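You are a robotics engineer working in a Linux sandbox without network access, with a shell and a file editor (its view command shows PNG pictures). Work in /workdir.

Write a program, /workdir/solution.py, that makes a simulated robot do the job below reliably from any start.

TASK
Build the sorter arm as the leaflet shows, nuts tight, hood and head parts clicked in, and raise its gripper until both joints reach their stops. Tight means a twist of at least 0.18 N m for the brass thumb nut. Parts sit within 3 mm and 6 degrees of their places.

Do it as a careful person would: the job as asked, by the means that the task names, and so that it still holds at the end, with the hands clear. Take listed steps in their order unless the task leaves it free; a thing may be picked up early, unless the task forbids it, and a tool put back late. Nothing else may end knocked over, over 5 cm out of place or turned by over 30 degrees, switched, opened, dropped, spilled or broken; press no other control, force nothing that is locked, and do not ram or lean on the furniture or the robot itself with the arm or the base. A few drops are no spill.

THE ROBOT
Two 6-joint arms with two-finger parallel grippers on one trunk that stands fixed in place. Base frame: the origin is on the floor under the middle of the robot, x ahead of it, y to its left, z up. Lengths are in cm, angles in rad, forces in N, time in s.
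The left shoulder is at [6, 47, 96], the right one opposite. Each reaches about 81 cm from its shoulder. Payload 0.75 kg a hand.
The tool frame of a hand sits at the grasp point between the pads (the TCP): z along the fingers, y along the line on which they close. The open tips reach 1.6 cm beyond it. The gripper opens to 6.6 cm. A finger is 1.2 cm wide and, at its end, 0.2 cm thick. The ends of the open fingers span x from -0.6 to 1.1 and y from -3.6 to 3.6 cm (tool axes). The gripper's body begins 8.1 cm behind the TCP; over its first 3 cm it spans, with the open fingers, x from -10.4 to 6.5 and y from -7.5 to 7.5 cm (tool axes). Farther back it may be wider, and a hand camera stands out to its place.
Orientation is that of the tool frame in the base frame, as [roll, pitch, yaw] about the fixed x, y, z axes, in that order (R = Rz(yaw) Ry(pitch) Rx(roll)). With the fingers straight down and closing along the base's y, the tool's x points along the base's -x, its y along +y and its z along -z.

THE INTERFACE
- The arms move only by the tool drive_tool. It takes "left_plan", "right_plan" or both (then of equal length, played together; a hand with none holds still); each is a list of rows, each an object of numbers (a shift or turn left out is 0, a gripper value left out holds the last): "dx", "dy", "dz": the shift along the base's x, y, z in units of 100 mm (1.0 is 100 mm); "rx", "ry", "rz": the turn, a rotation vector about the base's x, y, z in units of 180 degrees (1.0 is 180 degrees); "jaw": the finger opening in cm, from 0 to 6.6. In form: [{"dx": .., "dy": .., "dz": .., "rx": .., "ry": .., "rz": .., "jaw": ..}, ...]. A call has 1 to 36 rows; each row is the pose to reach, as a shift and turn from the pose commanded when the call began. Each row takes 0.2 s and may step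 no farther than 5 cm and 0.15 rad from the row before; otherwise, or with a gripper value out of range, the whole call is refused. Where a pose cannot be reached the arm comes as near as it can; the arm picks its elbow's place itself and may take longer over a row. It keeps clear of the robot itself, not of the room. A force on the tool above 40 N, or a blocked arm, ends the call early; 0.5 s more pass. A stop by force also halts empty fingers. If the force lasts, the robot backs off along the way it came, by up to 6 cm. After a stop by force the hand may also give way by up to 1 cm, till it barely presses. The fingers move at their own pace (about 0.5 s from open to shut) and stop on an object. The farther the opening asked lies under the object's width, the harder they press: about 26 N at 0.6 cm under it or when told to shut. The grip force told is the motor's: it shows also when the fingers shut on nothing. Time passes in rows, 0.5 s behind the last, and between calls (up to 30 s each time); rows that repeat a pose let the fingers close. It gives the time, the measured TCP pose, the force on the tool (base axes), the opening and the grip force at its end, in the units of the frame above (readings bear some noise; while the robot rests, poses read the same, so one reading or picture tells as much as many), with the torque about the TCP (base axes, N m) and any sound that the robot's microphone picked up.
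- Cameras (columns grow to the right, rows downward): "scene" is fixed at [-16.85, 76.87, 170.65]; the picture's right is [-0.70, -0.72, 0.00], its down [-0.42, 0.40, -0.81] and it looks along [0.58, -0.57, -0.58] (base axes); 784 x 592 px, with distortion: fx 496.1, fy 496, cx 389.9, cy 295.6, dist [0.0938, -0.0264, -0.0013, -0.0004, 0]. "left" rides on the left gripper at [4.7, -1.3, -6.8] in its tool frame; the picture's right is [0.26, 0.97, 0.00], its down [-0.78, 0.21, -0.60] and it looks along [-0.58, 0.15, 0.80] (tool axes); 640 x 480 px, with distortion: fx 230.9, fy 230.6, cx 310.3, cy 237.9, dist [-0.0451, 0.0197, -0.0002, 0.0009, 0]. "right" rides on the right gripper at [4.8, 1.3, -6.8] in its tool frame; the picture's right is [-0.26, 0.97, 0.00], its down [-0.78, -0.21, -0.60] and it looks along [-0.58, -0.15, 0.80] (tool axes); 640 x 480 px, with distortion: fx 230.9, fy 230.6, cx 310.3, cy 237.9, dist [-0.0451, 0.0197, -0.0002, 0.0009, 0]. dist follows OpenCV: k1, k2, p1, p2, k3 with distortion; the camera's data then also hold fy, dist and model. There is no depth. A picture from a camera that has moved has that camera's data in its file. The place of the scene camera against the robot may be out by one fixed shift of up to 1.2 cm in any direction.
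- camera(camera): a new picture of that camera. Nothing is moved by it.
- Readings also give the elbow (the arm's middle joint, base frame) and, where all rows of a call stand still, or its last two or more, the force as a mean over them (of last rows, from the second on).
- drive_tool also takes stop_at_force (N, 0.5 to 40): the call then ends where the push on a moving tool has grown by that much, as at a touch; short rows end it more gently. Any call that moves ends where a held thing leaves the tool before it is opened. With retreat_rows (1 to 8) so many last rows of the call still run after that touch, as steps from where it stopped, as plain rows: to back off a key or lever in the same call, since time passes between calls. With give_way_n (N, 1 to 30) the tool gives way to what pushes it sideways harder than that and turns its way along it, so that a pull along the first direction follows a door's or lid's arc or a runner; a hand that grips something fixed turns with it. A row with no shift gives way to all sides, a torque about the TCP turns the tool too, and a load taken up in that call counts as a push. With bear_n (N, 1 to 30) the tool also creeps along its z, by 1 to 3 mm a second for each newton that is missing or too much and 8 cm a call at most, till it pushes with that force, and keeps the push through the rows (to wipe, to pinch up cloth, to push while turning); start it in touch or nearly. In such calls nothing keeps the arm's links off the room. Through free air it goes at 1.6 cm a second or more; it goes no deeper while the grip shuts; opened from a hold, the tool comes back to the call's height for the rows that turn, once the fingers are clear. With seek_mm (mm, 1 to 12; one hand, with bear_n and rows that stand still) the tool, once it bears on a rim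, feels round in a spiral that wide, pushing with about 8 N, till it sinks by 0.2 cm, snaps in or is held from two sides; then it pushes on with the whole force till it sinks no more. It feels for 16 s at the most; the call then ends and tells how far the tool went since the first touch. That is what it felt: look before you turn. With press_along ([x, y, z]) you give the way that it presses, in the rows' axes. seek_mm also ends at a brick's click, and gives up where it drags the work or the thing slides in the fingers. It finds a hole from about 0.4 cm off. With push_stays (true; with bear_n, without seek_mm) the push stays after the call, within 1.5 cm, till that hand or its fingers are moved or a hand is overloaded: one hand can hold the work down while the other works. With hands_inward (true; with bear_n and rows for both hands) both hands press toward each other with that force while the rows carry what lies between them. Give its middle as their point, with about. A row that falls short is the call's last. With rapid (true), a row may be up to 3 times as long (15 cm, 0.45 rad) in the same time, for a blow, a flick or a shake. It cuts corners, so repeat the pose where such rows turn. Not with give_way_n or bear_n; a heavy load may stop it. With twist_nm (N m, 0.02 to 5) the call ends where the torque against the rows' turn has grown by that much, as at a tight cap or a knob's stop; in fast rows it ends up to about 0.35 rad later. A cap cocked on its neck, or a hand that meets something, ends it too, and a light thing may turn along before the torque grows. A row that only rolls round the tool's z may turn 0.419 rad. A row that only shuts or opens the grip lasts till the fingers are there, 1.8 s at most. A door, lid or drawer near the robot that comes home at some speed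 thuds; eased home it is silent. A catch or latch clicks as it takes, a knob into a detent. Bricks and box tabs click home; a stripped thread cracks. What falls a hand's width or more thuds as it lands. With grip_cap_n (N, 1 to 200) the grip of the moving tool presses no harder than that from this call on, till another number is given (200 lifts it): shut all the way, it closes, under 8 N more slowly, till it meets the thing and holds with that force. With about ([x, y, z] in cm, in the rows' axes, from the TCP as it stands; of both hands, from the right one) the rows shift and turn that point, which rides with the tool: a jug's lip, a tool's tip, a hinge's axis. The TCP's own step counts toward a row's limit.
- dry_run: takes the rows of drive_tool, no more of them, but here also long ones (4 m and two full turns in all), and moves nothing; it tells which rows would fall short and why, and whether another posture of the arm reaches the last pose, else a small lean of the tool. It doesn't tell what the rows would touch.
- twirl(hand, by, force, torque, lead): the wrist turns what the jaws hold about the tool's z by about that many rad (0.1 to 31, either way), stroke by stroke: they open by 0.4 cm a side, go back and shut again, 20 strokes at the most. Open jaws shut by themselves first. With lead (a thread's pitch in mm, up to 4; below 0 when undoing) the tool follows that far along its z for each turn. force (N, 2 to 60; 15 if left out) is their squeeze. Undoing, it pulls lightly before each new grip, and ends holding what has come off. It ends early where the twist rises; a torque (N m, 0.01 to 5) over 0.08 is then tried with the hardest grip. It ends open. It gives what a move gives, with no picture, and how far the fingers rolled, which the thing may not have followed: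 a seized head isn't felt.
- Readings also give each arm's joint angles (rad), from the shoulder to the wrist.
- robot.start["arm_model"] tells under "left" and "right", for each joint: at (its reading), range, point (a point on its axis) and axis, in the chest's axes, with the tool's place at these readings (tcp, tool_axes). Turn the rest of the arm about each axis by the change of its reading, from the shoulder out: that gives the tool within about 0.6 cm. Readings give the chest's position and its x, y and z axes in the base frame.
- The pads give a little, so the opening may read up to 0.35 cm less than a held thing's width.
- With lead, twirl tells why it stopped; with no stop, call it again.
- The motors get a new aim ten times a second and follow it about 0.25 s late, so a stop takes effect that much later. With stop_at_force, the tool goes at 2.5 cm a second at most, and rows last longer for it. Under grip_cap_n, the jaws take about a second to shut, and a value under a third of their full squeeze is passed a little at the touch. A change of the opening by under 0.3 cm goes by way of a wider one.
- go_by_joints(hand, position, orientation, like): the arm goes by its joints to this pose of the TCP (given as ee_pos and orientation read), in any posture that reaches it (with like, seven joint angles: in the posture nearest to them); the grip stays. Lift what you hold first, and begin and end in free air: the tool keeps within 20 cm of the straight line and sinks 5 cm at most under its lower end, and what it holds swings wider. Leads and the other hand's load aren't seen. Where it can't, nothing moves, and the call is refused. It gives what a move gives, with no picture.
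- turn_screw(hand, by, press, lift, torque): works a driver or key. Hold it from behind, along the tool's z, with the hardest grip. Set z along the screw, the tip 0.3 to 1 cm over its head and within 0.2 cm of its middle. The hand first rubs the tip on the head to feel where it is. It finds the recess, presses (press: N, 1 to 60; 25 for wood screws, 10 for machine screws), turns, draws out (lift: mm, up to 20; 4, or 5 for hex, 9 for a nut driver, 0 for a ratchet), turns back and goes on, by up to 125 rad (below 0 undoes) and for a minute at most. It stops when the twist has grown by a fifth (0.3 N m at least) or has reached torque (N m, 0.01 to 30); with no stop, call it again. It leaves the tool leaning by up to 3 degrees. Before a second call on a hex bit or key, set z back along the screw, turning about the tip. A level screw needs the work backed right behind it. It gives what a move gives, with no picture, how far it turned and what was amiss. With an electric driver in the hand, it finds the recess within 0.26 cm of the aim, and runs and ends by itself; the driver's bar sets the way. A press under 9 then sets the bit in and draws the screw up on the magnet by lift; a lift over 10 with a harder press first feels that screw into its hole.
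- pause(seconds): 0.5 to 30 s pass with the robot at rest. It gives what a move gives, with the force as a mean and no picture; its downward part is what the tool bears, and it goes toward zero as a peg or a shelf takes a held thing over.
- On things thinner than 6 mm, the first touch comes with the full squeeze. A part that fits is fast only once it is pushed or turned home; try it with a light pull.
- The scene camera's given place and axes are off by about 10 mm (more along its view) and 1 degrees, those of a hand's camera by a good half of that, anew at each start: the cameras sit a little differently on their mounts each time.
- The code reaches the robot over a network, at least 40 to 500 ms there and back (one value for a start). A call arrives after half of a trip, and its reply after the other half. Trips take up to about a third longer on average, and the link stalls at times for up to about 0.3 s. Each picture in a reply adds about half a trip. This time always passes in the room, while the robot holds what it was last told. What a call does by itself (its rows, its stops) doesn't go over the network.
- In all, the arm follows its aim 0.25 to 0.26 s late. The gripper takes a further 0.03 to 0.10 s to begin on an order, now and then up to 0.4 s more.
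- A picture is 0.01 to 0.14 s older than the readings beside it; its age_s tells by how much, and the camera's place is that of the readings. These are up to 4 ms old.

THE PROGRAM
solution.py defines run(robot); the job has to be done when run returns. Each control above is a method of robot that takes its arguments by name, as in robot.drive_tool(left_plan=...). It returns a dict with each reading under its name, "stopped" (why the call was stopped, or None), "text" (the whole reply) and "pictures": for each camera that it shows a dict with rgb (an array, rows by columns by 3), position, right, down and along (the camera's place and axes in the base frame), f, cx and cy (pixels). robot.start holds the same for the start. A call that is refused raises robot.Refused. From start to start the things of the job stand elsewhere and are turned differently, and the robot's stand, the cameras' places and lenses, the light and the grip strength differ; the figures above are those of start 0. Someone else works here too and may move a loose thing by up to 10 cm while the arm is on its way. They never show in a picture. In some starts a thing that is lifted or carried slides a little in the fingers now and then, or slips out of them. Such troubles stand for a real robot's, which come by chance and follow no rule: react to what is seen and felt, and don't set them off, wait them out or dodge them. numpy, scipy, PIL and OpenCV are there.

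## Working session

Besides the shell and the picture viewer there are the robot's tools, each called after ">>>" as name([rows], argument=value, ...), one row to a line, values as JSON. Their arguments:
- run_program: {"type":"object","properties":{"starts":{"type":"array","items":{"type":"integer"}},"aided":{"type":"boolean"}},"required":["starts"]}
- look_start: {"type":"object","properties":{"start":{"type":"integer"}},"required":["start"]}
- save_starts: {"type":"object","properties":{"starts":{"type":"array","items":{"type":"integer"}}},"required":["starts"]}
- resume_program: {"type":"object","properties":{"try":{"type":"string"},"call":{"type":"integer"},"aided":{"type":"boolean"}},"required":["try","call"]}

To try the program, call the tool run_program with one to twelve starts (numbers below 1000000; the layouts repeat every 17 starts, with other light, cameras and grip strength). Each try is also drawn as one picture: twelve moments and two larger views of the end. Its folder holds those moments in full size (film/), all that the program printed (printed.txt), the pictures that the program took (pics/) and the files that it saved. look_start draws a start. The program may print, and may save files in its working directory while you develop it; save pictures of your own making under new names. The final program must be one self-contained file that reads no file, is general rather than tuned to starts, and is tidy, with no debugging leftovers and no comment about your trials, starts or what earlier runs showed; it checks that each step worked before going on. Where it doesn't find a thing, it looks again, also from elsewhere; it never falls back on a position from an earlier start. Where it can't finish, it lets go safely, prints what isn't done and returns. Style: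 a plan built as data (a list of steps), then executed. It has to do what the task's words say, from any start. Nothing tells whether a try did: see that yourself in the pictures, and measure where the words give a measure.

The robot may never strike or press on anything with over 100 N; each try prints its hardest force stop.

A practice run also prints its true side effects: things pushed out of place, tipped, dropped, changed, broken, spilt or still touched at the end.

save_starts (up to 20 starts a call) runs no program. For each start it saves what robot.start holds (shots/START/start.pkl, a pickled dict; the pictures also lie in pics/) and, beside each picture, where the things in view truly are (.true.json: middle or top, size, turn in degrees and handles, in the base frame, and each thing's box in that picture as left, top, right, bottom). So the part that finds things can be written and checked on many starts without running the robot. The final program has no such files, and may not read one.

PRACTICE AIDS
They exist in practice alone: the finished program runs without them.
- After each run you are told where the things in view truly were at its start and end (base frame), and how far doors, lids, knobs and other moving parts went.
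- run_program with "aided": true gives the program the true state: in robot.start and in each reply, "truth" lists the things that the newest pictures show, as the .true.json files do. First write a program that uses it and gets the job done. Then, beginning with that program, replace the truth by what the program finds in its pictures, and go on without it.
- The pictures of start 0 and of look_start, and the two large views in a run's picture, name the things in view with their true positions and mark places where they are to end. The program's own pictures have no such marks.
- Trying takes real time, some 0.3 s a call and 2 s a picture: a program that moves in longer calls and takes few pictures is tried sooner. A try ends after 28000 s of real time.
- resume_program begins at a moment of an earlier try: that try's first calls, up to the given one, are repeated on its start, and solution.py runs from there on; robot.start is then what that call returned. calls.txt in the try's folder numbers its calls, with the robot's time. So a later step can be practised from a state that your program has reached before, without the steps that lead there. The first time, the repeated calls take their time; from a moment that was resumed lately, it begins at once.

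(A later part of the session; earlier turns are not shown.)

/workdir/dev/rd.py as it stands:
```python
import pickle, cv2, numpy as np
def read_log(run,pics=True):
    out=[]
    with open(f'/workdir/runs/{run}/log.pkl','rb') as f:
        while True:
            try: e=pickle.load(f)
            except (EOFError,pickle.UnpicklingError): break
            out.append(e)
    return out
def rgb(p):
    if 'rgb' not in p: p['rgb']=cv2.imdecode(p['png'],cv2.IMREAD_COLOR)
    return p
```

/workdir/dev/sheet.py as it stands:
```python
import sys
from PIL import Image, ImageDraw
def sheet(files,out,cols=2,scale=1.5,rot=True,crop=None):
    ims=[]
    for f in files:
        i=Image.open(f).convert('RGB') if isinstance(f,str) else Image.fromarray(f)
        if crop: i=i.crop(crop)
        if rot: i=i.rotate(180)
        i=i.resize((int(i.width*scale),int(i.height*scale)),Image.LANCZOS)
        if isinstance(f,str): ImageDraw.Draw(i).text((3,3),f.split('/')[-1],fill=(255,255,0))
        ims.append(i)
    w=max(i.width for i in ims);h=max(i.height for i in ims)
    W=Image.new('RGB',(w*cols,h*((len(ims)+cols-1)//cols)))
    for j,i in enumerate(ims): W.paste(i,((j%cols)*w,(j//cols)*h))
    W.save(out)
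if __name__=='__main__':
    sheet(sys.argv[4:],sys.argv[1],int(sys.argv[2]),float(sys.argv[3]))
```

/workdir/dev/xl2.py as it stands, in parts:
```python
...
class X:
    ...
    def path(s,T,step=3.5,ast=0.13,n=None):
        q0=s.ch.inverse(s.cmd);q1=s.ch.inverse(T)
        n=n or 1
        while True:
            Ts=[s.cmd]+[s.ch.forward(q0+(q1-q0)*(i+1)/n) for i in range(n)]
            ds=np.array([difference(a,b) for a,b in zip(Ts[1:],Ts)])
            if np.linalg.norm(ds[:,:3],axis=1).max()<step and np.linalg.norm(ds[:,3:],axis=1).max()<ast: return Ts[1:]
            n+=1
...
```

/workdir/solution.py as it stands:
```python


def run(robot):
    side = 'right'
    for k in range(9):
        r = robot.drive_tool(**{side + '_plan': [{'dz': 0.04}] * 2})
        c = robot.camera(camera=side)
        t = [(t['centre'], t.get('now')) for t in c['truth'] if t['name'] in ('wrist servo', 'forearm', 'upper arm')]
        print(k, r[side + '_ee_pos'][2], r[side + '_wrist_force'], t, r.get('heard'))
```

```bash
cd /workdir; cat dev/log.py dev/aid.py dev/full.py dev/l1.py; echo ------; cat dev/lib.py; echo ------; cat dev/ed.py dev/show.py dev/calls.py
```

```text
import pickle as _pk, time as _time, os as _os
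class Logged:
    """dev wrapper: records every call"""
    def __init__(s,robot):
        s._r=robot; s.start=robot.start; s.Refused=robot.Refused; s.n=0; s.tag=''; s.truth=[]; s.seen=[]
        s.f=open('log.pkl','wb'); s._put('start',{},robot.start,0)
    def _put(s,name,kw,r,dt):
        d={k:v for k,v in r.items() if k!='pictures'}
        if r.get('truth'):
            s.truth=r['truth']
            for t in r['truth']:
                s.seen=[u for u in s.seen if not (u['name']==t['name'] and (t['name']=='sorter arm base' or norm(np.subtract(u['centre'],t['centre']))<1))][-150:]+[t]
        if r.get('pictures'):
            d['pictures']={c:{k:v for k,v in p.items() if k!='rgb'} for c,p in r['pictures'].items()}
        _pk.dump(dict(n=s.n,name=name,kw=kw,r=d,dt=dt,tag=s.tag),s.f); s.f.flush()
        if name!='camera' and name!='start':
            extra=r.get('stopped') or ''
            for key in r:
                if not key.startswith(('left','right','chest','stop')) and key not in ('stopped','text','t','truth','pictures'): extra+=f' {key}={r[key]}'
            for line in r.get('text','').split('\n'):
                if line and not line.startswith(('left','right','chest','t:','stopped')) and line.split(':')[0] not in r: extra+=' // '+line
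                if 'out of reach' in line: extra+=' // '+line
            if extra: note('   !',extra)
    def __getattr__(s,name):
        fn=getattr(s._r,name)
        def call(**kw):
            t=_time.time(); s.n+=1
            r=fn(**kw); s._put(name,kw,r,_time.time()-t); s.reply=r; return r
        return call


_S = {'robot': None, 'bench': None, 'keep': None, 'step': 0}
_NAMES={'large servo':'large servo','servo strap':'strap','turret servo':'turret servo','servo board':'servo board','battery pack':'battery','brass thumb nut':'thumb nut','board hood':'hood','wrist servo':'wrist servo','wrist camera':'wrist camera','claw gripper':'claw'}
_CENTRE={'large servo':(0,.35,1.25),'strap':(0,0,.3),'thumb nut':(0,0,.7),'turret servo':(0,0,3),'wrist servo':(0,0,1.6),'servo board':(0,0,.8),'battery':(0,0,1),'hood':(0,0,1.5),'wrist camera':(.3,0,2.2),'claw':(2.3,0,1.1)}
def _fmt(a):
    if isinstance(a, np.ndarray):
        if a.shape == (6,): return '[' + ' '.join(f'{v*10:.1f}' for v in a[:3]) + '|' + ' '.join(f'{v/DEG:.1f}' for v in a[3:]) + ']'
        return '[' + ' '.join(f'{v:.2f}' for v in a.ravel()) + ']'
    if isinstance(a, (float, np.floating)): return f'{a:.2f}'
    return str(a)
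def note(*a):
    r = _S['robot']
    with open('notes.txt', 'a') as f: f.write(f'{r.n if r else 0} ' + ' '.join(_fmt(x) for x in a) + '\n')
def keep(tag, view, fit):
    r = _S['robot']
    if r is None or not hasattr(fit, 'agree') or len(fit.agree) != len(fit.outline.points): return
    with open('fits.pkl', 'ab') as f:
        _pk.dump(dict(n=r.n, tag=tag, side=view.arm.side, frame=fit.frame, merit=fit.merit, score=fit.score, points=apply(fit.frame, fit.outline.points).astype('f4'), agree=fit.agree.astype('f4'), telling=fit.outline.telling.astype('i1')), f)
def describe(g):
    x = g.tool[:3, 0]; return f'{math.degrees(math.atan2(x[1], x[0])):.0f}/{math.degrees(math.asin(x[2])):.0f}'
def _truth(name, near):
    r = _S['robot']
    T = [t for t in r.truth if _NAMES.get(t['name']) == name]
    return min(T, key=lambda t: norm(np.array(t['centre']) - near)) if T else None
def check_truth(b, p):
    c = apply(p.frame, _CENTRE[p.kind.name]); T = [t for t in _S['robot'].seen if _NAMES.get(t['name']) == p.kind.name]
    if not T: return 0
    t = min(T, key=lambda t: norm(np.array(t['centre']) - c)); per = 360 / p.kind.folds
    return norm(np.array(t['centre']) - c) + abs((math.degrees(yaw_of(p.frame)) - t['yaw'] + per / 2) % per - per / 2) / 20
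def true_error(b, p, target):
    r = _S['robot']; B = [t for t in r.seen if t['name'] == 'sorter arm base']
    t = _truth(p.kind.name, apply(p.frame, _CENTRE[p.kind.name]))
    if not B or t is None: return ''
    base = pose([*B[-1]['centre'][:2], 75.6], rot_z(B[-1]['yaw'] * DEG))
    e = apply(inv(base), t['centre']) - apply(target, _CENTRE[p.kind.name]); per = 360 / p.kind.folds
    return 'T[' + ' '.join(f'{v*10:.1f}' for v in e) + f"|t{t.get('tilt', 0):.0f} {(t['yaw'] - math.degrees(yaw_of(base @ target)) + per / 2) % per - per / 2:.1f}]"
_SEATS = [TURRET_POCKET, BATTERY_BAY, *CRADLES, *STRAP_POSTS, *STUDS, BOARD_PINS, HOOD_PAD, *HEAD_POCKETS]
_ARM = 'errors gripped in_hand mount aim sense order command bias reading angles gap force twist reply clicks'.split()
def mark(tag):
    b, r = _S['bench'], _S['robot']
    if b is None: return
    d = dict(step=_S['step'], tag=tag, arms=[{**{k: getattr(a, k) for k in _ARM}, 'reply': {k: v for k, v in a.reply.items() if k not in ('pictures', 'truth')}, 'held': b.parts.index(a.held) if a.held else None, 'grasp': a.grasp and grasps_of(a.held.kind).index(a.grasp) if a.held else None} for a in b.arms],
             state=b.calibration.state, cov=b.calibration.covariance, tints=b.tints, base=b.base.frame, seen=r.seen[-40:] if tag == 'look' else r.seen, truth=r.truth, origin=b.origin, lost_at=b.lost_at, shares=b.shares, known=b.base_known, mistakes=[(k.name, p) for k, p in b.mistakes],
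             parts=[{**{k: v for k, v in vars(p).items() if k not in ('solid', 'kind')}, 'kind': p.kind.name, 'seat': _SEATS.index(p.seat) if p.seat else None} for p in b.parts])
    _os.makedirs('ck', exist_ok=True); _pk.dump(d, open(f'ck/{r.n}.pkl' if tag != 'look' else f'ck/{r.n}.look', 'wb'))
    if tag != 'look': note('MARK', _S['step'], tag)
def restore(cls, robot, d):
    start = robot.start
    robot.start = {**start, 'pictures': {s: dict(right=(1, 0, 0), down=(0, 1, 0), along=(0, 0, 1), position=(0, 0, 0)) for s in ('left', 'right')}}
    for s in ('left', 'right'):
        for k, v in (('ee_pos', (30, 0, 100)), ('orientation', (3.1, 0, 3.1)), ('joint angles', [0] * 7), ('finger_gap', 0), ('gripper_force', 0), ('wrist_force', (0, 0, 0)), ('torque', (0, 0, 0))): robot.start.setdefault(f'{s}_{k}', v)
    relax, Arm.relax = Arm.relax, lambda s: None
    b = cls(robot); Arm.relax = relax
    b.parts = []
    for p in d['parts']:
        t = Thing(KINDS[p['kind']].solid, p['frame'], KINDS[p['kind']]); vars(t).update({k: v for k, v in p.items() if k != 'kind'}); t.seat = None if p.get('seat') is None else _SEATS[p['seat']]; b.parts.append(t)
    for a, s in zip(b.arms, d['arms']):
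        a.bias = np.zeros(6); a.clicks = 0; a.gripped = s['in_hand']; vars(a).update(s); a.held = None if s['held'] is None else b.parts[s['held']]; a.grasp = grasps_of(a.held.kind)[s['grasp']] if a.held and s.get('grasp') is not None else None
    b.calibration.state, b.calibration.covariance, b.tints, b.base.frame = d['state'], d['cov'], {k: v if isinstance(v, list) else [v] for k, v in d['tints'].items()}, d['base']
    b.lost_at = d.get('lost_at'); b.shares = d.get('shares', np.zeros(2)); b.base.solid = base_solid(b.shares)
    b.renew_landmarks(); robot.seen = d['seen']; robot.truth = d.get('truth', []); b.origin = d.get('origin'); b.base_known = d.get('known', True); b.mistakes = [(KINDS[k], p) for k, p in d.get('mistakes', [])]; _S['step'] = d['step']
    return b
def begin(cls, robot):
    robot = _S['robot'] = Logged(robot)
    if _RESUME:
        import base64
        d = _pk.loads(base64.b64decode(_RESUME)); b = restore(cls, robot, d); robot.n = _RESUME_AT
    else: b = cls(robot)
    _S['bench'] = b
    return b
def say(b, arm, tag, seat):
    note('  ' + tag, f'q6 {arm.angles[5]:.2f} tw {arm.twist:.3f} gap {arm.gap:.2f}', arm.force, apply(inv(b.base.frame @ seat.frame) @ arm.tool, (0, 0, 1.2)) * 10)
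def joints_now():
    r = _S['robot']
    return ' '.join(f"{t['name'][:4]} {t.get('now', t['centre'])}" for t in r.truth if t['name'] in ('forearm', 'upper arm', 'sorter arm base'))
def execute(robot, plan):
    b = begin(Worker, robot)
    while _S['step'] < len(plan):
        step = plan[_S['step']]
        if not carry_out(b, step):
            note('GAVE UP', step.goal); return
        _S['step'] += 1
        mark('step')
    note('FINISHED')


def run(robot):
    execute(robot, PLAN)


def run(robot):
    execute(robot, PLAN[:2] + PLAN[-8:])
------
import sys,pickle,glob,time,json
sys.path.insert(0,'/workdir/dev')
def _load(*names):
    for n in names:
        f=glob.glob(f'/workdir/src/{n}_*.py')[0]
        exec(compile(open(f).read(),f,'exec'),globals())
import os
_load(*[n for n in os.environ.get('MODS','abcdefghi') if glob.glob(f'/workdir/src/{n}_*.py')])
from rd import read_log, rgb as withrgb
from sheet import sheet
from plot import panel, grid
np.set_printoptions(precision=2,suppress=True,linewidth=200)
def campose(p):
    u,_,vt=np.linalg.svd(np.array([p['right'],p['down'],p['along']],float).T); return pose(p['position'],u@vt)
def toolpose(r,side): return pose(r[side+'_ee_pos'],Rotation.from_euler('xyz',r[side+'_orientation']).as_matrix())
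def overlay(pic,items,k=3,crop=None,pad=25,size=None,raw=None,turn=True):
    """items: (points in the camera frame, colours)"""
    im=np.clip(pic.rgb if raw is None else raw,0,255).astype('u1')
    px=[pic.pixels(ideal_of(p)) for p,c in items]
    if crop is None: crop=(0,0,640,480)
    elif isinstance(crop,str):
        a=px[0] if len(px[0]) else np.array([[320,200]]); lo=a.min(0)-pad;hi=a.max(0)+pad
        if size: m=(lo+hi)/2;h=(hi-lo).max()/2;lo=m-h;hi=m+h
        crop=(*lo,*hi)
    if size: k=size/(crop[2]-crop[0])
    M=np.array([[k,0,-k*crop[0]],[0,k,-k*crop[1]]],float)
    im=cv2.warpAffine(im,M,(int(round((crop[2]-crop[0])*k)),int(round((crop[3]-crop[1])*k))),flags=cv2.INTER_CUBIC)
    for a,(p,c) in zip(px,items):
        c=np.broadcast_to(c,(len(a),3))
        for q,cc in zip(a,c): cv2.circle(im,(int((q[0]-crop[0])*k*16),int((q[1]-crop[1])*k*16)),int(16*(1.0 if k<3 else 1.3)),tuple(int(v) for v in cc),-1,cv2.LINE_AA,4)
    return im[::-1,::-1].copy() if turn else im
def fitdots(f):
    if not hasattr(f,'agree') or len(f.agree)!=len(f.outline.points): return (np.zeros((0,3)),(0,0,0))
    return (apply(f.frame,f.outline.points),np.where((f.agree>0.2)[:,None],(0,255,0),np.where((f.outline.telling>0)[:,None],(255,0,255),(0,200,255))))
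def label(im,t):
    for i,s in enumerate(t.split('\n')):
        cv2.putText(im,s,(3,13+14*i),0,0.45,(0,0,0),3);cv2.putText(im,s,(3,13+14*i),0,0.45,(255,255,0),1)
    return im
def bundle(make,par,free,views,iters=6,reaches=None,psig=0.5,verbose=True):
    """views: dicts pic, frame (solid in the camera), others(callable or list), sig; fits the free parameters and all the frames"""
    names=list(free); p0=np.array([par[n] for n in names])
    for it in range(iters):
        reach=(reaches or [4,4,3,3,2,2,2,2,2,2])[it]
        S=Solid(make(par)); dC=[]
        for n in names:
            q=dict(par);q[n]+=1e-3; dC.append((np.concatenate([np.r_[p[1],p[2]] for p in make(q)])-S.corners)/1e-3)
        dC=np.array(dC); K=len(names); A=np.eye(K)/psig**2; b=(p0-np.array([par[n] for n in names]))/psig**2; back=[]; rs=[]
        for v in views:
            pic=v['pic']; o=Outline(pic,S,v['frame'],v.get('others',()),2.5)
            if len(o.points)<10: back.append(None); continue
            off,q=o.measure(pic,v['frame'],reach)
            if 'mask' in v: q=q*v['mask'](o)
            P=apply(v['frame'],o.points); al=(ideal_of(P)*o.normal).sum(1); rate=np.c_[o.normal,-al]*(pic.focal/P[:,2:])
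            c=P.mean(0); Jv=np.c_[rate,np.cross(P-c,rate)]; e=S.edges[o.edge]
            dP=dC[:,e[:,0]]*(1-o.share)[:,None]+dC[:,e[:,1]]*o.share[:,None]
            Jp=np.einsum('knj,nj->nk',dP,rate@v['frame'][:3,:3])
            w=q/(1+(off/(0.4*reach))**2)**2; rs.append(off[q>0.3])
            H=(Jv.T*w)@Jv+np.diag(1/np.array(v.get('sig',[1,1,1,.1,.1,.1]))**2); B=(Jv.T*w)@Jp; g=(Jv.T*w)@off; Hi=np.linalg.inv(H)
            A+=(Jp.T*w)@Jp-B.T@Hi@B; b+=(Jp.T*w)@off-B.T@Hi@g; back.append((Hi,B,g,c))
        d=np.linalg.solve(A,b)
        for n,x in zip(names,d): par[n]+=x
        for v,k in zip(views,back):
            if k is None: continue
            s=k[0]@(k[2]-k[1]@d); v['frame']=nudged(pose(k[3]),s)@pose(-k[3])@v['frame']
        if verbose: print('it',it,'median |r|',np.median(abs(np.concatenate(rs))).round(3),len(np.concatenate(rs)))
    sd=np.sqrt(np.diag(np.linalg.inv(A)))
    print('  '.join(f'{n}={par[n]:.2f}'+(f'(~{s:.2f})' if s>0.03 else '') for n,s in zip(names,sd)))
    return par
def joints(r,side): return np.array(r[side+'_joint angles'])[[0,1,3,4,5,6]]
def chain(side): return Chain([6,47 if side=='left' else -47,96],-1 if side=='left' else 1)
def truebase(r):
    b=[t for t in r['truth'] if t['name']=='sorter arm base'][0]
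    return pose([*b['centre'][:2],75.6],rot_z(b['yaw']*DEG))
def shots_of(L):
    """yields (entry, side, picture data, last readings)"""
    last=None
    for e in L:
        if 'left_finger_gap' in e['r']: last=e['r']
        if e['name']=='camera':
            s=e['kw']['camera']; yield e,s,withrgb(e['r']['pictures'][s]),last
NAMES={'large servo':'large servo','servo strap':'strap','turret servo':'turret servo','servo board':'servo board','battery pack':'battery','brass thumb nut':'thumb nut','board hood':'hood','wrist servo':'wrist servo','wrist camera':'wrist camera','claw gripper':'claw'}
CENTRE={'large servo':(0,.35,1.25),'strap':(0,0,.3),'thumb nut':(0,0,.7),'turret servo':(0,0,3),'wrist servo':(0,0,1.6),'servo board':(0,0,.8),'battery':(0,0,1),'hood':(0,0,1.5),'wrist camera':(.3,0,2.2),'claw':(2.3,0,1.1)}
def truth_parts(things):
    return [(NAMES[t['name']],pose(t['centre'],rot_z(t['yaw']*DEG))@pose(-np.array(CENTRE[NAMES[t['name']]])),t.get('tilt',0)) for t in things if t['name'] in NAMES]
def layout(n):
    lay=pickle.load(open('/workdir/dev/layouts.pkl','rb'))
    if n%17 in lay: return lay[n%17]
    out=[]
    for c in ('scene','left','right'):
        for t in json.load(open(f'/workdir/shots/{n%17}/pics/000_{c}.true.json'))['things']:
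            if not any(u['name']==t['name'] and norm(np.subtract(u['centre'],t['centre']))<0.5 for u in out): out.append(t)
    return out
class Replay:
    def __init__(s,L): s.start=L[0]['r']; s.next=None
    def camera(s,camera): return s.next
def replay_survey(run):
    L=read_log(run); R=Replay(L); b=Bench(R); views=[]; known=False
    for e in L[1:]:
        if e['name']!='camera':
            for a in b.arms: a.take(e['r'])
            continue
        s=e['kw']['camera']; a=b.arms[s=='right']; withrgb(e['r']['pictures'][s]); R.next=e['r']; v=b.look(a)
        if e['tag']=='first':
            a.mount=inv(fit_mount(v).frame); f=(known and b.sight_base(v)) or b.search_base(v); known=known or bool(f)
        else: f=b.sight_base(v)
        v.fit=f; views.append(v)
    return b,views
exec(open('/workdir/dev/log.py').read()); exec(open('/workdir/dev/aid.py').read())
def note(*a): print(*[_fmt(x) for x in a])
def mark(*a): pass
def keep(*a): pass
class Dummy:
    def __init__(s): s.start={}; s.truth=[]; s.seen=[]; s.n=0
def load(run,n=None):
    if n is None: n=max(int(os.path.basename(f)[:-4]) for f in glob.glob(f'/workdir/runs/{run}/ck/*.pkl'))
    _S['robot']=r=Dummy(); return restore(Worker,r,pickle.load(open(f'/workdir/runs/{run}/ck/{n}.pkl','rb')))
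@functools.lru_cache(None)
def picfiles(run):
    calls=[e['n'] for e in read_log(run) if e['name']=='camera']
    files=sorted(glob.glob(f'/workdir/runs/{run}/pics/*.png'),key=lambda f:int(os.path.basename(f).split('_')[0]))
    files=[f for f in files if not os.path.basename(f).startswith('000')]
    return dict(zip(calls[::-1],files[::-1]))
def picdata(run,n):
    f=picfiles(run)[n]
    d=json.load(open(f[:-4]+'.json')); d['rgb']=cv2.imread(f)[...,::-1].copy(); return d
def read_fits(run):
    out=[]
    with open(f'/workdir/runs/{run}/fits.pkl','rb') as f:
        while True:
            try: out.append(pickle.load(f))
            except (EOFError,pickle.UnpicklingError): return out
def offset(run): return 0
def at_look(run,n):
    _S['robot']=r=Dummy(); b=restore(Worker,r,pickle.load(open(f'/workdir/runs/{run}/ck/{n}.look','rb'))); r.n=n
    side=picfiles(run)[n].split('_')[-1][:-4]; arm=b.arms[side=='right']
    return b,View(arm,picdata(run,n),np.median(b.tints[side],0) if len(b.tints[side]) else None)
------
def sub(f,a,b,n=1):
    f='/workdir/'+f if f[0]!='/' else f
    s=open(f).read(); assert a in s,(f,a); open(f,'w').write(s.replace(a,b) if n==0 else s.replace(a,b,n))
def between(f,a,b,new):
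    f='/workdir/'+f if f[0]!='/' else f; s=open(f).read(); i=s.index(a); j=s.index(b,i) if b else len(s); open(f,'w').write(s[:i]+new+s[j:])
from lib import *
# usage: show.py [size] run:n[:tag] ...   (n negative: from the end)
args=sys.argv[1:]; size=int(args.pop(0)) if args[0].isdigit() else 400; ims=[]; run=None
for a in args:
    p=a.split(':')
    if '_' in p[0]: run=p.pop(0).replace('_','_start'); F=read_fits(run)
    n=int(p[0]); mode=p[1] if len(p)>1 else ''
    if n<0: n=sorted({f['n'] for f in F})[n]
    fs=[f for f in F if f['n']==n]; d=picdata(run,n); pic=Picture(d)
    items=[(f['points'],np.where((f['agree']>0.2)[:,None],(0,255,0),np.where((f['telling']>0)[:,None],(255,0,255),(0,200,255)))) for f in fs[::-1]]
    if mode=='full' or not items: im=overlay(pic,items,crop=(0,0,640,480),size=size,raw=d['rgb'])
    else:
        if 'r' in mode: items=[(items[0][0],items[0][1])]; 
        im=overlay(pic,items,crop='auto',size=size,raw=np.clip(255*(d['rgb']/255.)**0.75,0,255),pad=60 if 'w' in mode else 25)
        if 'r' in mode:
            px=pic.pixels(ideal_of(items[0][0])); pad=60 if 'w' in mode else 25; lo=px.min(0)-pad;hi=px.max(0)+pad;m=(lo+hi)/2;h=(hi-lo).max()/2
            im=overlay(pic,[],crop=(*(m-h),*(m+h)),size=size,raw=np.clip(255*(d['rgb']/255.)**0.75,0,255))
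    ims.append(label(im,f"{run[-2:]}:{n} "+' '.join(f"{f['merit']:.2f}" for f in fs)))
sheet(ims,'/workdir/v/a.png',max(1,min(len(ims),1600//size)),1,False)
from lib import *
from lib import _fmt
run=sys.argv[1].replace('_','_start'); side={'l':'left','r':'right'}[sys.argv[2]]; a,b=int(sys.argv[3]),int(sys.argv[4]); last=None
for e in read_log(run):
    r=e['r']
    if side+'_ee_pos' in r:
        T=toolpose(r,side)
        if a<=e['n']<=b:
            rows=e['kw'].get(side+'_plan',[]); row=rows[-1] if rows else {}
            print(e['n'],e['name'][:5],len(rows),'cmd',_fmt(np.array([row.get(k,0)*s for k,s in zip(('dx','dy','dz','rx','ry','rz'),(10,10,10,np.pi,np.pi,np.pi))])),'got',_fmt(difference(T,last)),'F',np.array(r[side+'_wrist_force']),'g',r[side+'_finger_gap'],{k:v for k,v in e['kw'].items() if 'plan' not in k} or '',r['stopped'] or '')
        last=T
    elif a<=e['n']<=b: print(e['n'],e['name'])
```

```bash
cd /workdir; ls runs/024_start112 runs/026_start110 runs/025_start116; ls runs/024_start112/ck | wc -l; grep -n "TROUBLE" runs/024_start11[0-6]/notes.txt runs/024_start151/notes.txt runs/024_start108/notes.txt | cut -c1-200
```

```text
runs/024_start112:
calls.txt
ck
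film.png
fits.pkl
log.pkl
notes.txt
printed.txt
solution.py

runs/025_start116:
calls.txt
film.png
printed.txt
solution.py

runs/026_start110:
calls.txt
film.png
printed.txt
solution.py
291
runs/024_start110/notes.txt:279:612 TROUBLE hood in its place the hood does not go into its place
runs/024_start110/notes.txt:297:693 TROUBLE hood in its place the hood does not go into its place
runs/024_start110/notes.txt:347:801 TROUBLE wrist servo clicked in the wrist servo does not click in
runs/024_start110/notes.txt:362:825 TROUBLE wrist servo clicked in the wrist servo does not click in
runs/024_start110/notes.txt:377:849 TROUBLE wrist servo clicked in the wrist servo does not click in
runs/024_start110/notes.txt:392:872 TROUBLE wrist servo clicked in the wrist servo does not click in
runs/024_start110/notes.txt:410:901 TROUBLE wrist servo clicked in the wrist servo does not click in
runs/024_start110/notes.txt:425:924 TROUBLE wrist servo clicked in the wrist servo does not click in
runs/024_start110/notes.txt:441:948 TROUBLE wrist servo clicked in the wrist servo does not click in
runs/024_start110/notes.txt:459:973 TROUBLE wrist servo clicked in the wrist servo does not click in
runs/024_start112/notes.txt:570:1018 TROUBLE thumb nut 2 tight the nut does not get tight
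runs/024_start112/notes.txt:881:1501 TROUBLE thumb nut 2 tight the nut does not get tight
runs/024_start112/notes.txt:1252:2052 TROUBLE thumb nut 2 tight the nut does not get tight
runs/024_start113/notes.txt:180:421 TROUBLE thumb nut 1 tight the thumb nut is not seen on its stud
runs/024_start113/notes.txt:187:437 TROUBLE thumb nut 1 tight the base is not where it was
runs/024_start113/notes.txt:205:484 TROUBLE thumb nut 1 tight the thumb nut does not go into its place
runs/024_start113/notes.txt:226:546 TROUBLE thumb nut 1 tight the thumb nut does not go into its place
runs/024_start113/notes.txt:244:584 TROUBLE thumb nut 1 tight the thumb nut does not go into its place
runs/024_start113/notes.txt:250:603 TROUBLE thumb nut 1 tight the left arm does not reach
runs/024_start113/notes.txt:253:605 TROUBLE thumb nut 1 tight the left arm does not reach
runs/024_start113/notes.txt:256:609 TROUBLE thumb nut 1 tight stopped in row 6 (left hand): the force on the tool passed its limit at 40 N (the readings are from after the stop); the commanded pose is
runs/024_start114/notes.txt:8:33 TROUBLE turret servo in its pocket the turret servo slipped out of the fingers
runs/024_start115/notes.txt:73:196 TROUBLE thumb nut 1 on its stud the thumb nut lies tilted
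runs/024_start115/notes.txt:257:564 TROUBLE hood in its place the hood does not go into its place
runs/024_start115/notes.txt:275:632 TROUBLE hood in its place the hood does not go into its place
runs/024_start116/notes.txt:17:57 TROUBLE turret servo in its pocket the turret servo slipped out of the fingers
runs/024_start116/notes.txt:20:60 TROUBLE turret servo in its pocket stopped in row 1 (left hand): the held thing left the tool; the commanded pose is now the measured one
runs/024_start116/notes.txt:28:114 TROUBLE turret servo in its pocket the turret servo is not to be seen
runs/024_start116/notes.txt:36:169 TROUBLE turret servo in its pocket the turret servo is not to be seen
runs/024_start116/notes.txt:44:224 TROUBLE turret servo in its pocket the turret servo is not to be seen
runs/024_start116/notes.txt:52:279 TROUBLE turret servo in its pocket the turret servo is not to be seen
runs/024_start116/notes.txt:60:334 TROUBLE turret servo in its pocket the turret servo is not to be seen
runs/024_start116/notes.txt:68:389 TROUBLE turret servo in its pocket the turret servo is not to be seen
runs/024_start151/notes.txt:18:58 TROUBLE battery in its bay no free way for the right arm
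runs/024_start151/notes.txt:23:74 TROUBLE battery in its bay no free way for the right arm
runs/024_start151/notes.txt:29:94 TROUBLE battery in its bay no free way for the right arm
runs/024_start151/notes.txt:34:111 TROUBLE battery in its bay the battery slipped out of the fingers
runs/024_start151/notes.txt:38:122 TROUBLE battery in its bay the battery is not where it was
runs/024_start151/notes.txt:44:140 TROUBLE battery in its bay no free way for the right arm
runs/024_start151/notes.txt:49:156 TROUBLE battery in its bay no free way for the right arm
runs/024_start151/notes.txt:54:173 TROUBLE battery in its bay no free way for the right arm
runs/024_start108/notes.txt:77:209 TROUBLE thumb nut 1 on its stud the thumb nut lies tilted
runs/024_start108/notes.txt:161:344 TROUBLE thumb nut 2 on its stud the thumb nut slipped out of the fingers
runs/024_start108/notes.txt:224:446 TROUBLE servo board on its pins the fingers did not close on the servo board
runs/024_start108/notes.txt:230:454 TROUBLE servo board on its pins the right arm fell short
```

```bash
cd /workdir; cat > final.sh <<'E'
#!/bin/bash
cd /workdir; cat src/*.py | grep -v '# dev$' > solution.py; python -m py_compile solution.py && wc -l solution.py
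E
chmod +x final.sh; ./final.sh; grep -n "note(\|mark(\|keep(\|say(" solution.py | head; awk 'NR>=225 && NR<=330' runs/024_start112/notes.txt | cut -c1-170
```

```text
2184 solution.py
474   tight 2.198 lag 0.027 tw 0.164 2.43 [-0.30 1.00 0.00]
475   tight 2.173 lag 0.032 tw 0.190 2.43 [-1.90 0.90 -0.50]
476   tight 2.144 lag 0.032 tw 0.213 2.44 [-2.40 0.00 -0.60]
477   tight 2.116 lag 0.034 tw 0.283 2.44 [-2.20 0.90 -0.30]
478   tight 2.086 lag 0.035 tw 0.270 2.45 [-2.20 0.60 -0.20]
479   tight 2.057 lag 0.036 tw 0.237 2.43 [-1.10 -0.50 -0.30]
480   tight 2.026 lag 0.035 tw 0.286 2.44 [-4.30 1.40 0.60]
481   tight 1.995 lag 0.034 tw 0.220 2.44 [-1.80 0.30 -0.40]
482   tight 1.962 lag 0.031 tw 0.228 2.50 [-1.70 -0.10 -0.10]
483   tight 1.935 lag 0.034 tw 0.213 2.50 [-1.90 0.10 0.10]
484   tight 1.879 lag 0.007 tw -0.014 2.46 [-2.30 1.70 0.40]
485   tight 1.859 lag 0.017 tw 0.106 2.43 [2.10 -2.30 0.10]
486   tight 1.826 lag 0.014 tw 0.071 2.44 [0.50 -0.90 0.20]
487   tight 1.797 lag 0.016 tw 0.124 2.43 [1.00 -1.60 -0.60]
488   tight 1.773 lag 0.022 tw 0.107 2.40 [1.40 -2.40 -0.20]
489   tight 1.744 lag 0.023 tw 0.161 2.40 [1.10 -2.60 0.10]
490   tight 1.716 lag 0.024 tw 0.157 2.40 [0.80 -1.20 0.00]
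491   tight 1.689 lag 0.028 tw 0.196 2.40 [-0.40 -0.30 0.70]
494   shut q6 1.69 tw 0.028 gap 2.42 [1.50 -0.50 0.10] [4.56 -1.99 11.10]
498  done 0.74 [-0.0 -0.1 -0.3|-0.0 0.0 -0.8] T[0.0 -0.2 -0.5|t0 -1.0]
501   shut q6 2.20 tw -0.025 gap 2.47 [0.40 -0.70 0.20] [-0.16 -0.07 12.08]
502    ! stopped in row 3 (left hand): the torque grew by the amount asked; the commanded pose is now the measured one
503   roll q6 1.97 tw -0.036 gap 2.39 [1.40 -0.50 0.40] [4.01 -0.57 11.95]
507  done 0.69 [-0.1 -0.2 -0.4|-0.1 0.0 -0.9] T[0.0 -0.2 -0.5|t0 -1.0]
512   tight 2.190 lag 0.019 tw 0.101 2.43 [-1.50 1.00 5.60]
513   tight 2.158 lag 0.017 tw 0.147 2.43 [-0.40 1.00 2.80]
514   tight 2.130 lag 0.018 tw 0.157 2.43 [-5.70 2.40 -0.20]
515   tight 2.106 lag 0.025 tw 0.189 2.43 [-5.30 2.10 0.30]
516   tight 2.076 lag 0.024 tw 0.176 2.43 [-0.20 -0.20 3.60]
517   tight 2.048 lag 0.027 tw 0.200 2.44 [-4.70 0.90 0.30]
518   tight 2.016 lag 0.025 tw 0.150 2.42 [-3.60 1.70 0.30]
519   tight 1.963 lag 0.002 tw 0.006 2.40 [-3.40 2.00 -0.20]
520   tight 1.929 lag -0.002 tw -0.031 2.37 [-3.90 0.40 0.80]
521   tight 1.907 lag 0.005 tw 0.035 2.34 [-4.60 1.10 -0.80]
522   tight 1.878 lag 0.007 tw 0.092 2.31 [-4.00 1.70 0.00]
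523   tight 1.854 lag 0.012 tw 0.048 2.30 [-4.30 1.40 0.50]
524   tight 1.825 lag 0.014 tw 0.130 2.31 [-0.90 -1.10 6.20]
525   tight 1.799 lag 0.017 tw 0.104 2.29 [-2.90 -0.10 2.30]
526   tight 1.764 lag 0.013 tw 0.069 2.28 [-5.10 1.00 1.40]
527   tight 1.737 lag 0.015 tw 0.107 2.25 [-4.20 1.00 -0.30]
528    ! stopped in row 4 (left hand): the held thing left the tool; the commanded pose is now the measured one
532   shut q6 1.69 tw 0.020 gap 0.01 [1.40 -0.20 -0.80] [15.04 -3.60 17.35]
536  done 0.79 [-0.4 -0.1 -0.5|-0.0 0.1 -0.8] T[0.0 -0.2 -0.5|t0 -1.0]
539   shut q6 2.20 tw -0.024 gap 2.50 [0.60 -0.20 1.30] [0.88 -0.19 11.99]
540    ! stopped in row 3 (left hand): the torque grew by the amount asked; the commanded pose is now the measured one
541   roll q6 2.02 tw -0.035 gap 2.19 [-0.90 0.40 -4.80] [7.05 -1.31 12.82]
545  done 0.77 [-0.4 -0.1 -0.6|0.1 0.0 -0.6] T[0.0 -0.2 -0.5|t0 -1.0]
550   tight 2.189 lag 0.017 tw 0.161 2.44 [-1.00 0.30 -0.20]
551   tight 2.166 lag 0.025 tw 0.161 2.44 [-2.20 0.60 0.30]
552   tight 2.137 lag 0.026 tw 0.192 2.44 [-2.00 0.70 -0.60]
553   tight 2.109 lag 0.028 tw 0.217 2.44 [-1.50 0.70 0.20]
554   tight 2.080 lag 0.029 tw 0.256 2.45 [-1.10 1.00 -0.10]
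555   tight 2.055 lag 0.034 tw 0.229 2.45 [-1.90 1.60 0.80]
556   tight 2.023 lag 0.031 tw 0.223 2.45 [-2.10 0.80 0.00]
557   tight 1.991 lag 0.029 tw 0.230 2.47 [-1.60 0.60 0.30]
558   tight 1.963 lag 0.031 tw 0.249 2.47 [-0.50 -0.10 0.10]
559   tight 1.921 lag 0.019 tw 0.160 2.45 [-3.40 1.70 0.10]
560   tight 1.884 lag 0.013 tw 0.093 2.42 [-3.40 1.90 -0.20]
561   tight 1.853 lag 0.012 tw 0.111 2.39 [-3.60 0.90 0.10]
562   tight 1.829 lag 0.017 tw 0.132 2.40 [-3.40 0.40 -0.20]
563   tight 1.792 lag 0.011 tw 0.131 2.38 [-0.50 -1.70 0.20]
564   tight 1.771 lag 0.020 tw 0.130 2.36 [0.20 -1.10 -0.50]
565   tight 1.741 lag 0.020 tw 0.167 2.36 [-4.50 0.30 -0.40]
566   tight 1.715 lag 0.024 tw 0.189 2.36 [-3.70 1.60 0.50]
567   tight 1.685 lag 0.024 tw 0.189 2.40 [-5.10 1.10 0.10]
570   shut q6 1.68 tw 0.038 gap 2.36 [1.50 -0.60 4.80] [5.36 -1.95 12.63]
574  done 0.73 [-0.3 -0.1 -0.3|0.0 -0.0 -0.6] T[0.0 -0.2 -0.5|t0 -3.0]
577   shut q6 2.20 tw 0.021 gap 2.47 [-1.50 0.60 -0.10] [0.97 0.12 14.66]
578    ! stopped in row 3 (left hand): the torque grew by the amount asked; the commanded pose is now the measured one
579   roll q6 1.59 tw 0.031 gap 0.00 [-1.70 -0.30 -0.60] [12.32 -7.58 15.73]
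583  done 0.75 [-0.4 -0.2 -0.5|-0.1 0.0 -0.5] T[0.0 -0.2 -0.5|t0 -3.0]
587   tight 2.183 lag 0.012 tw 0.117 2.45 [0.30 0.00 -0.10]
588   tight 2.158 lag 0.017 tw 0.147 2.44 [-1.10 -0.20 0.20]
589   tight 2.136 lag 0.025 tw 0.169 2.44 [-0.90 0.10 -1.00]
590   tight 2.110 lag 0.029 tw 0.187 2.44 [-1.80 -0.50 0.20]
591   tight 2.084 lag 0.034 tw 0.227 2.44 [-1.90 0.40 0.00]
592   tight 2.052 lag 0.031 tw 0.261 2.45 [-1.60 1.00 -0.50]
593   tight 2.020 lag 0.029 tw 0.237 2.45 [-2.20 0.50 0.20]
594   tight 1.998 lag 0.037 tw 0.275 2.45 [-1.50 0.60 0.20]
595   tight 1.963 lag 0.033 tw 0.246 2.45 [1.50 -1.30 -0.80]
596   tight 1.928 lag 0.027 tw 0.216 2.45 [-1.60 0.30 0.60]
597   tight 1.902 lag 0.031 tw 0.240 2.46 [-2.30 0.60 -0.20]
598   tight 1.851 lag 0.010 tw 0.044 2.46 [0.70 -0.80 2.50]
599   tight 1.827 lag 0.016 tw 0.087 2.43 [-2.40 0.80 0.50]
600   tight 1.798 lag 0.017 tw 0.046 2.44 [-0.10 -1.30 1.10]
601   tight 1.771 lag 0.021 tw 0.094 2.42 [0.70 -1.10 0.40]
602   tight 1.743 lag 0.022 tw 0.110 2.39 [-2.70 0.10 1.00]
603   tight 1.710 lag 0.019 tw 0.128 2.38 [-0.50 -1.50 0.80]
604   tight 1.689 lag 0.028 tw 0.154 2.38 [1.20 -2.00 0.30]
607   shut q6 1.69 tw 0.032 gap 2.47 [-1.80 0.20 0.50] [3.58 -1.60 13.43]
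608    ! stopped in row 3 (left hand): the torque grew by the amount asked; the commanded pose is now the measured one
609   roll q6 1.00 tw -0.051 gap 1.55 [-2.40 0.50 0.90] [5.37 -10.45 13.14]
613  done 0.73 [-0.5 -0.2 -0.6|-0.1 0.0 -0.4] T[0.0 -0.2 -0.5|t0 -4.0]
617   tight 2.184 lag 0.013 tw 0.074 2.43 [5.70 -3.00 0.80]
618   tight 2.155 lag 0.014 tw 0.121 2.44 [1.50 -1.00 0.00]
619   tight 2.128 lag 0.016 tw 0.110 2.43 [-0.10 0.10 -3.40]
620   tight 2.099 lag 0.018 tw 0.156 2.43 [-0.50 0.70 -2.10]
621   tight 2.081 lag 0.030 tw 0.221 2.43 [-0.90 0.60 -1.40]
622   tight 2.049 lag 0.028 tw 0.216 2.44 [3.40 -1.90 -0.50]
623   tight 2.030 lag 0.039 tw 0.324 2.44 [-1.20 -1.10 -1.60]
626 MARK 10 step
626 thumb nut left -0/0 0.06 
633  at 0.79 [0.3 -0.1 0.0|-0.1 0.0 0.1]
636  held 0.86 [-0.7 0.1 0.8|-0.0 0.0 0.1] -0.11
636 MARK 10 held
638   see 0.63 0.80 [-0.9 -2.3 16.8|0.0 0.1 -0.1] T[0.0 -1.8 18.0|t1 4.0] F1
```

```bash
cd /workdir; awk 'NR>=118 && NR<=190' runs/024_start113/notes.txt | cut -c1-150; cd dev; python - <<'E'
from lib import *
for run in sorted(glob.glob('/workdir/runs/02[234]*')):
    run=os.path.basename(run); L=read_log(run)
    g={s:[e['r'][s+'_gripper_force'] for e in L if s+'_gripper_force' in e['r'] and 1<e['r'][s+'_finger_gap']<3] for s in ('left','right')}
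    print(run,{s:round(float(np.percentile(v,95)),1) if v else None for s,v in g.items()})
E
```

```text
291   roll q6 -2.19 tw 0.051 gap 2.53 [-1.60 1.70 -3.40] [-0.18 -1.26 12.43]
294  done 0.66 [-0.0 0.2 1.9|-0.1 -0.0 0.2] T[0.0 -0.2 2.5|t0 -2.0]
299   shut q6 2.20 tw 0.014 gap 2.38 [-1.90 0.40 -0.30] [4.23 -0.03 18.61]
303  done 0.67 [-0.2 0.1 1.2|-0.1 -0.0 0.2] T[0.0 -0.2 2.5|t0 -2.0]
306   shut q6 2.20 tw 0.007 gap 2.57 [2.30 -1.60 -0.50] [0.32 0.30 10.33]
307   roll q6 0.01 tw 0.059 gap 2.43 [2.50 -0.20 2.00] [0.26 0.11 11.36]
308   roll q6 -2.20 tw 0.006 gap 2.55 [3.20 -2.30 2.80] [-0.05 -0.90 11.81]
312  done 0.73 [-0.2 0.1 0.5|-0.0 -0.0 0.3] T[0.0 -0.2 2.5|t0 -3.0]
315   shut q6 2.20 tw -0.011 gap 2.60 [-0.90 1.60 -2.00] [-1.41 -0.21 9.23]
316   roll q6 0.00 tw 0.034 gap 2.53 [-0.70 0.40 -6.60] [0.85 1.28 10.88]
317   roll q6 -2.20 tw 0.021 gap 2.55 [-3.30 2.80 -2.90] [0.56 -1.59 10.30]
320  done 0.59 [0.1 0.0 0.9|-0.1 -0.1 0.3] T[0.0 -0.2 1.5|t0 -4.0]
322   shut q6 2.20 tw 0.004 gap 2.62 [0.40 0.20 0.10] [0.46 0.01 12.25]
323   roll q6 0.00 tw 0.063 gap 2.47 [-5.60 3.30 0.10] [0.12 -0.32 12.34]
324   roll q6 -2.20 tw -0.011 gap 2.53 [-2.00 1.10 -0.30] [0.09 -1.12 11.90]
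327  done 0.68 [0.2 0.1 0.4|0.0 -0.1 0.3] T[0.0 -0.2 0.5|t0 -2.0]
329   shut q6 2.20 tw -0.039 gap 2.54 [1.30 -1.60 -0.30] [1.51 -0.66 14.71]
330    ! stopped in row 4 (left hand): the held thing left the tool; the commanded pose is now the measured one
331   roll q6 1.02 tw -0.008 gap 0.00 [0.40 -0.40 -1.10] [14.41 -10.73 14.18]
335  done 0.64 [-0.1 0.5 -0.6|0.1 0.0 0.3] T[0.0 -0.2 0.5|t0 2.0]
339   tight 2.178 lag 0.007 tw 0.037 2.42 [-2.00 0.40 0.80]
340   tight 2.146 lag 0.006 tw 0.037 2.43 [3.20 -1.90 3.30]
341   tight 2.121 lag 0.010 tw 0.082 2.43 [3.00 -1.90 3.30]
342   tight 2.088 lag 0.008 tw 0.031 2.42 [-4.00 1.60 0.40]
343   tight 2.059 lag 0.009 tw 0.066 2.42 [0.20 -0.40 0.80]
344   tight 2.029 lag 0.009 tw 0.022 2.42 [-0.80 0.50 1.80]
345   tight 1.999 lag 0.009 tw 0.080 2.39 [-1.30 0.70 2.30]
346   tight 1.968 lag 0.008 tw 0.065 2.39 [-1.70 -0.20 2.50]
347   tight 1.938 lag 0.007 tw 0.066 2.39 [-1.00 -0.40 3.00]
348   tight 1.912 lag 0.012 tw 0.068 2.39 [-0.30 -1.40 3.10]
349   tight 1.883 lag 0.012 tw 0.070 2.39 [-1.50 0.10 2.90]
350   tight 1.848 lag 0.008 tw 0.092 2.39 [-3.90 1.20 1.60]
351   tight 1.817 lag 0.007 tw 0.071 2.39 [-3.20 1.10 1.40]
352   tight 1.793 lag 0.012 tw 0.075 2.39 [-2.00 0.50 1.60]
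353   tight 1.759 lag 0.009 tw 0.041 2.39 [-7.60 4.20 -0.70]
354   tight 1.732 lag 0.011 tw 0.033 2.38 [-7.70 3.90 0.10]
355   tight 1.700 lag 0.010 tw 0.030 2.38 [-6.40 3.70 0.80]
356   tight 1.675 lag 0.014 tw 0.080 2.37 [-8.10 3.60 1.00]
359   shut q6 1.68 tw -0.003 gap 0.00 [2.70 -3.60 0.80] [12.41 -6.53 19.40]
363  done 0.68 [-0.3 0.6 -0.6|0.0 0.1 0.4] T[0.0 -0.2 0.5|t0 4.0]
366   shut q6 2.20 tw -0.044 gap 2.56 [2.60 -1.70 -0.30] [-0.19 0.01 10.38]
367   roll q6 0.01 tw 0.038 gap 2.45 [-7.80 3.30 -0.50] [0.65 0.85 12.02]
368   roll q6 -2.20 tw 0.026 gap 2.53 [0.30 0.40 -3.10] [0.45 -1.79 11.14]
371  done 0.69 [-0.2 0.4 -0.9|-0.1 0.0 0.5] T[0.0 -0.2 0.5|t0 -4.0]
375   shut q6 2.20 tw -0.023 gap 2.57 [1.70 -1.70 0.90] [0.88 -0.23 13.96]
376   roll q6 0.01 tw 0.072 gap 2.50 [-0.60 1.30 1.50] [0.18 0.28 13.58]
377    ! stopped in row 7 (left hand): the torque grew by the amount asked; the commanded pose is now the measured one
378   roll q6 -1.66 tw 0.068 gap 2.30 [-3.90 2.50 2.20] [3.54 -4.12 17.11]
382  done 0.71 [-0.0 0.4 -1.8|-0.1 -0.0 0.6] T[0.0 -0.2 -0.5|t0 4.0]
387   tight 2.185 lag 0.014 tw 0.055 2.41 [3.80 -1.80 1.40]
388    ! stopped in row 5 (left hand): the held thing left the tool; the commanded pose is now the measured one
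392   shut q6 2.15 tw 0.013 gap 0.00 [0.80 -0.20 0.10] [8.62 0.19 31.72]
396  done 0.74 [0.3 1.1 -1.7|-0.2 0.0 0.6] T[0.8 -1.6 -0.5|t0 4.0]
401   shut q6 2.20 tw -0.005 gap 2.58 [6.80 -4.60 0.80] [0.50 0.78 11.40]
402    ! stopped in row 5 (left hand): the torque grew by the amount asked; the commanded pose is now the measured one
403   roll q6 1.02 tw 0.006 gap 0.00 [-1.80 0.50 -1.10] [9.22 -8.35 14.74]
407  done 0.59 [0.9 4.7 -1.1|-0.2 0.1 0.7] T[0.8 1.4 -0.5|t0 0.0]
411   tight 2.178 lag 0.011 tw 0.051 2.41 [7.20 -3.40 1.30]
412   tight 2.157 lag 0.020 tw 0.073 2.41 [7.20 -3.90 3.20]
413    ! stopped in row 5 (left hand): the held thing left the tool; the commanded pose is now the measured one
417   shut q6 2.12 tw 0.036 gap 0.01 [-2.60 0.40 -1.40] [1.84 1.15 24.17]
421  done 0.76 [1.6 7.4 -1.2|-0.2 0.1 0.7] T[0.5 -0.0 -0.5|t0 0.0]
421 TROUBLE thumb nut 1 tight the thumb nut is not seen on its stud
421 MARK 9 trouble
425  in seat? 0.94 [2.3 8.0 -0.1|-0.2 0.1 -0.0] T[0.5 -0.0 -0.5|t0 0.0]
425 thumb nut left -120/-10 3.16 
432  at 0.95 [-0.6 -0.0 0.6|0.1 0.2 0.1]
435  held 0.91 [-0.9 0.2 1.2|-0.0 -0.0 0.1] -0.08
435 MARK 9 held
437 TROUBLE thumb nut 1 tight the base is not where it was
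437 MARK 9 trouble
439 MARK 9 held
441   see None 0.76 [1.5 -2.5 17.8|-0.2 0.1 -0.1] T[0.9 -11.0 19.0|t0 2.0] F1
022_start100 {'left': None, 'right': 15.3}
022_start101 {'left': 33.5, 'right': 33.3}
022_start102 {'left': 33.4, 'right': 33.4}
022_start103 {'left': 33.4, 'right': 33.1}
022_start104 {'left': 33.4, 'right': 33.4}
022_start105 {'left': 33.4, 'right': 33.3}
022_start106 {'left': 26.4, 'right': 26.3}
022_start107 {'left': 33.4, 'right': 33.4}
023_start119 {'left': None, 'right': 29.5}
023_start121 {'left': None, 'right': 29.1}
023_start124 {'left': None, 'right': 33.4}
023_start125 {'left': None, 'right': 25.6}
023_start134 {'left': 33.5, 'right': 33.6}
023_start135 {'left': None, 'right': 33.2}
024_start108 {'left': 33.3, 'right': 33.4}
024_start109 {'left': 33.5, 'right': 33.3}
024_start110 {'left': 27.4, 'right': 27.2}
024_start111 {'left': 33.4, 'right': 33.4}
024_start112 {'left': 22.5, 'right': 22.3}
024_start113 {'left': 33.5, 'right': 33.1}
024_start114 {'left': None, 'right': 18.9}
024_start115 {'left': 33.2, 'right': 33.4}
024_start116 {'left': 23.1, 'right': 33.2}
024_start136 {'left': 32.4, 'right': 32.3}
024_start141 {'left': 33.3, 'right': 33.3}
024_start151 {'left': None, 'right': 26.1}
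```

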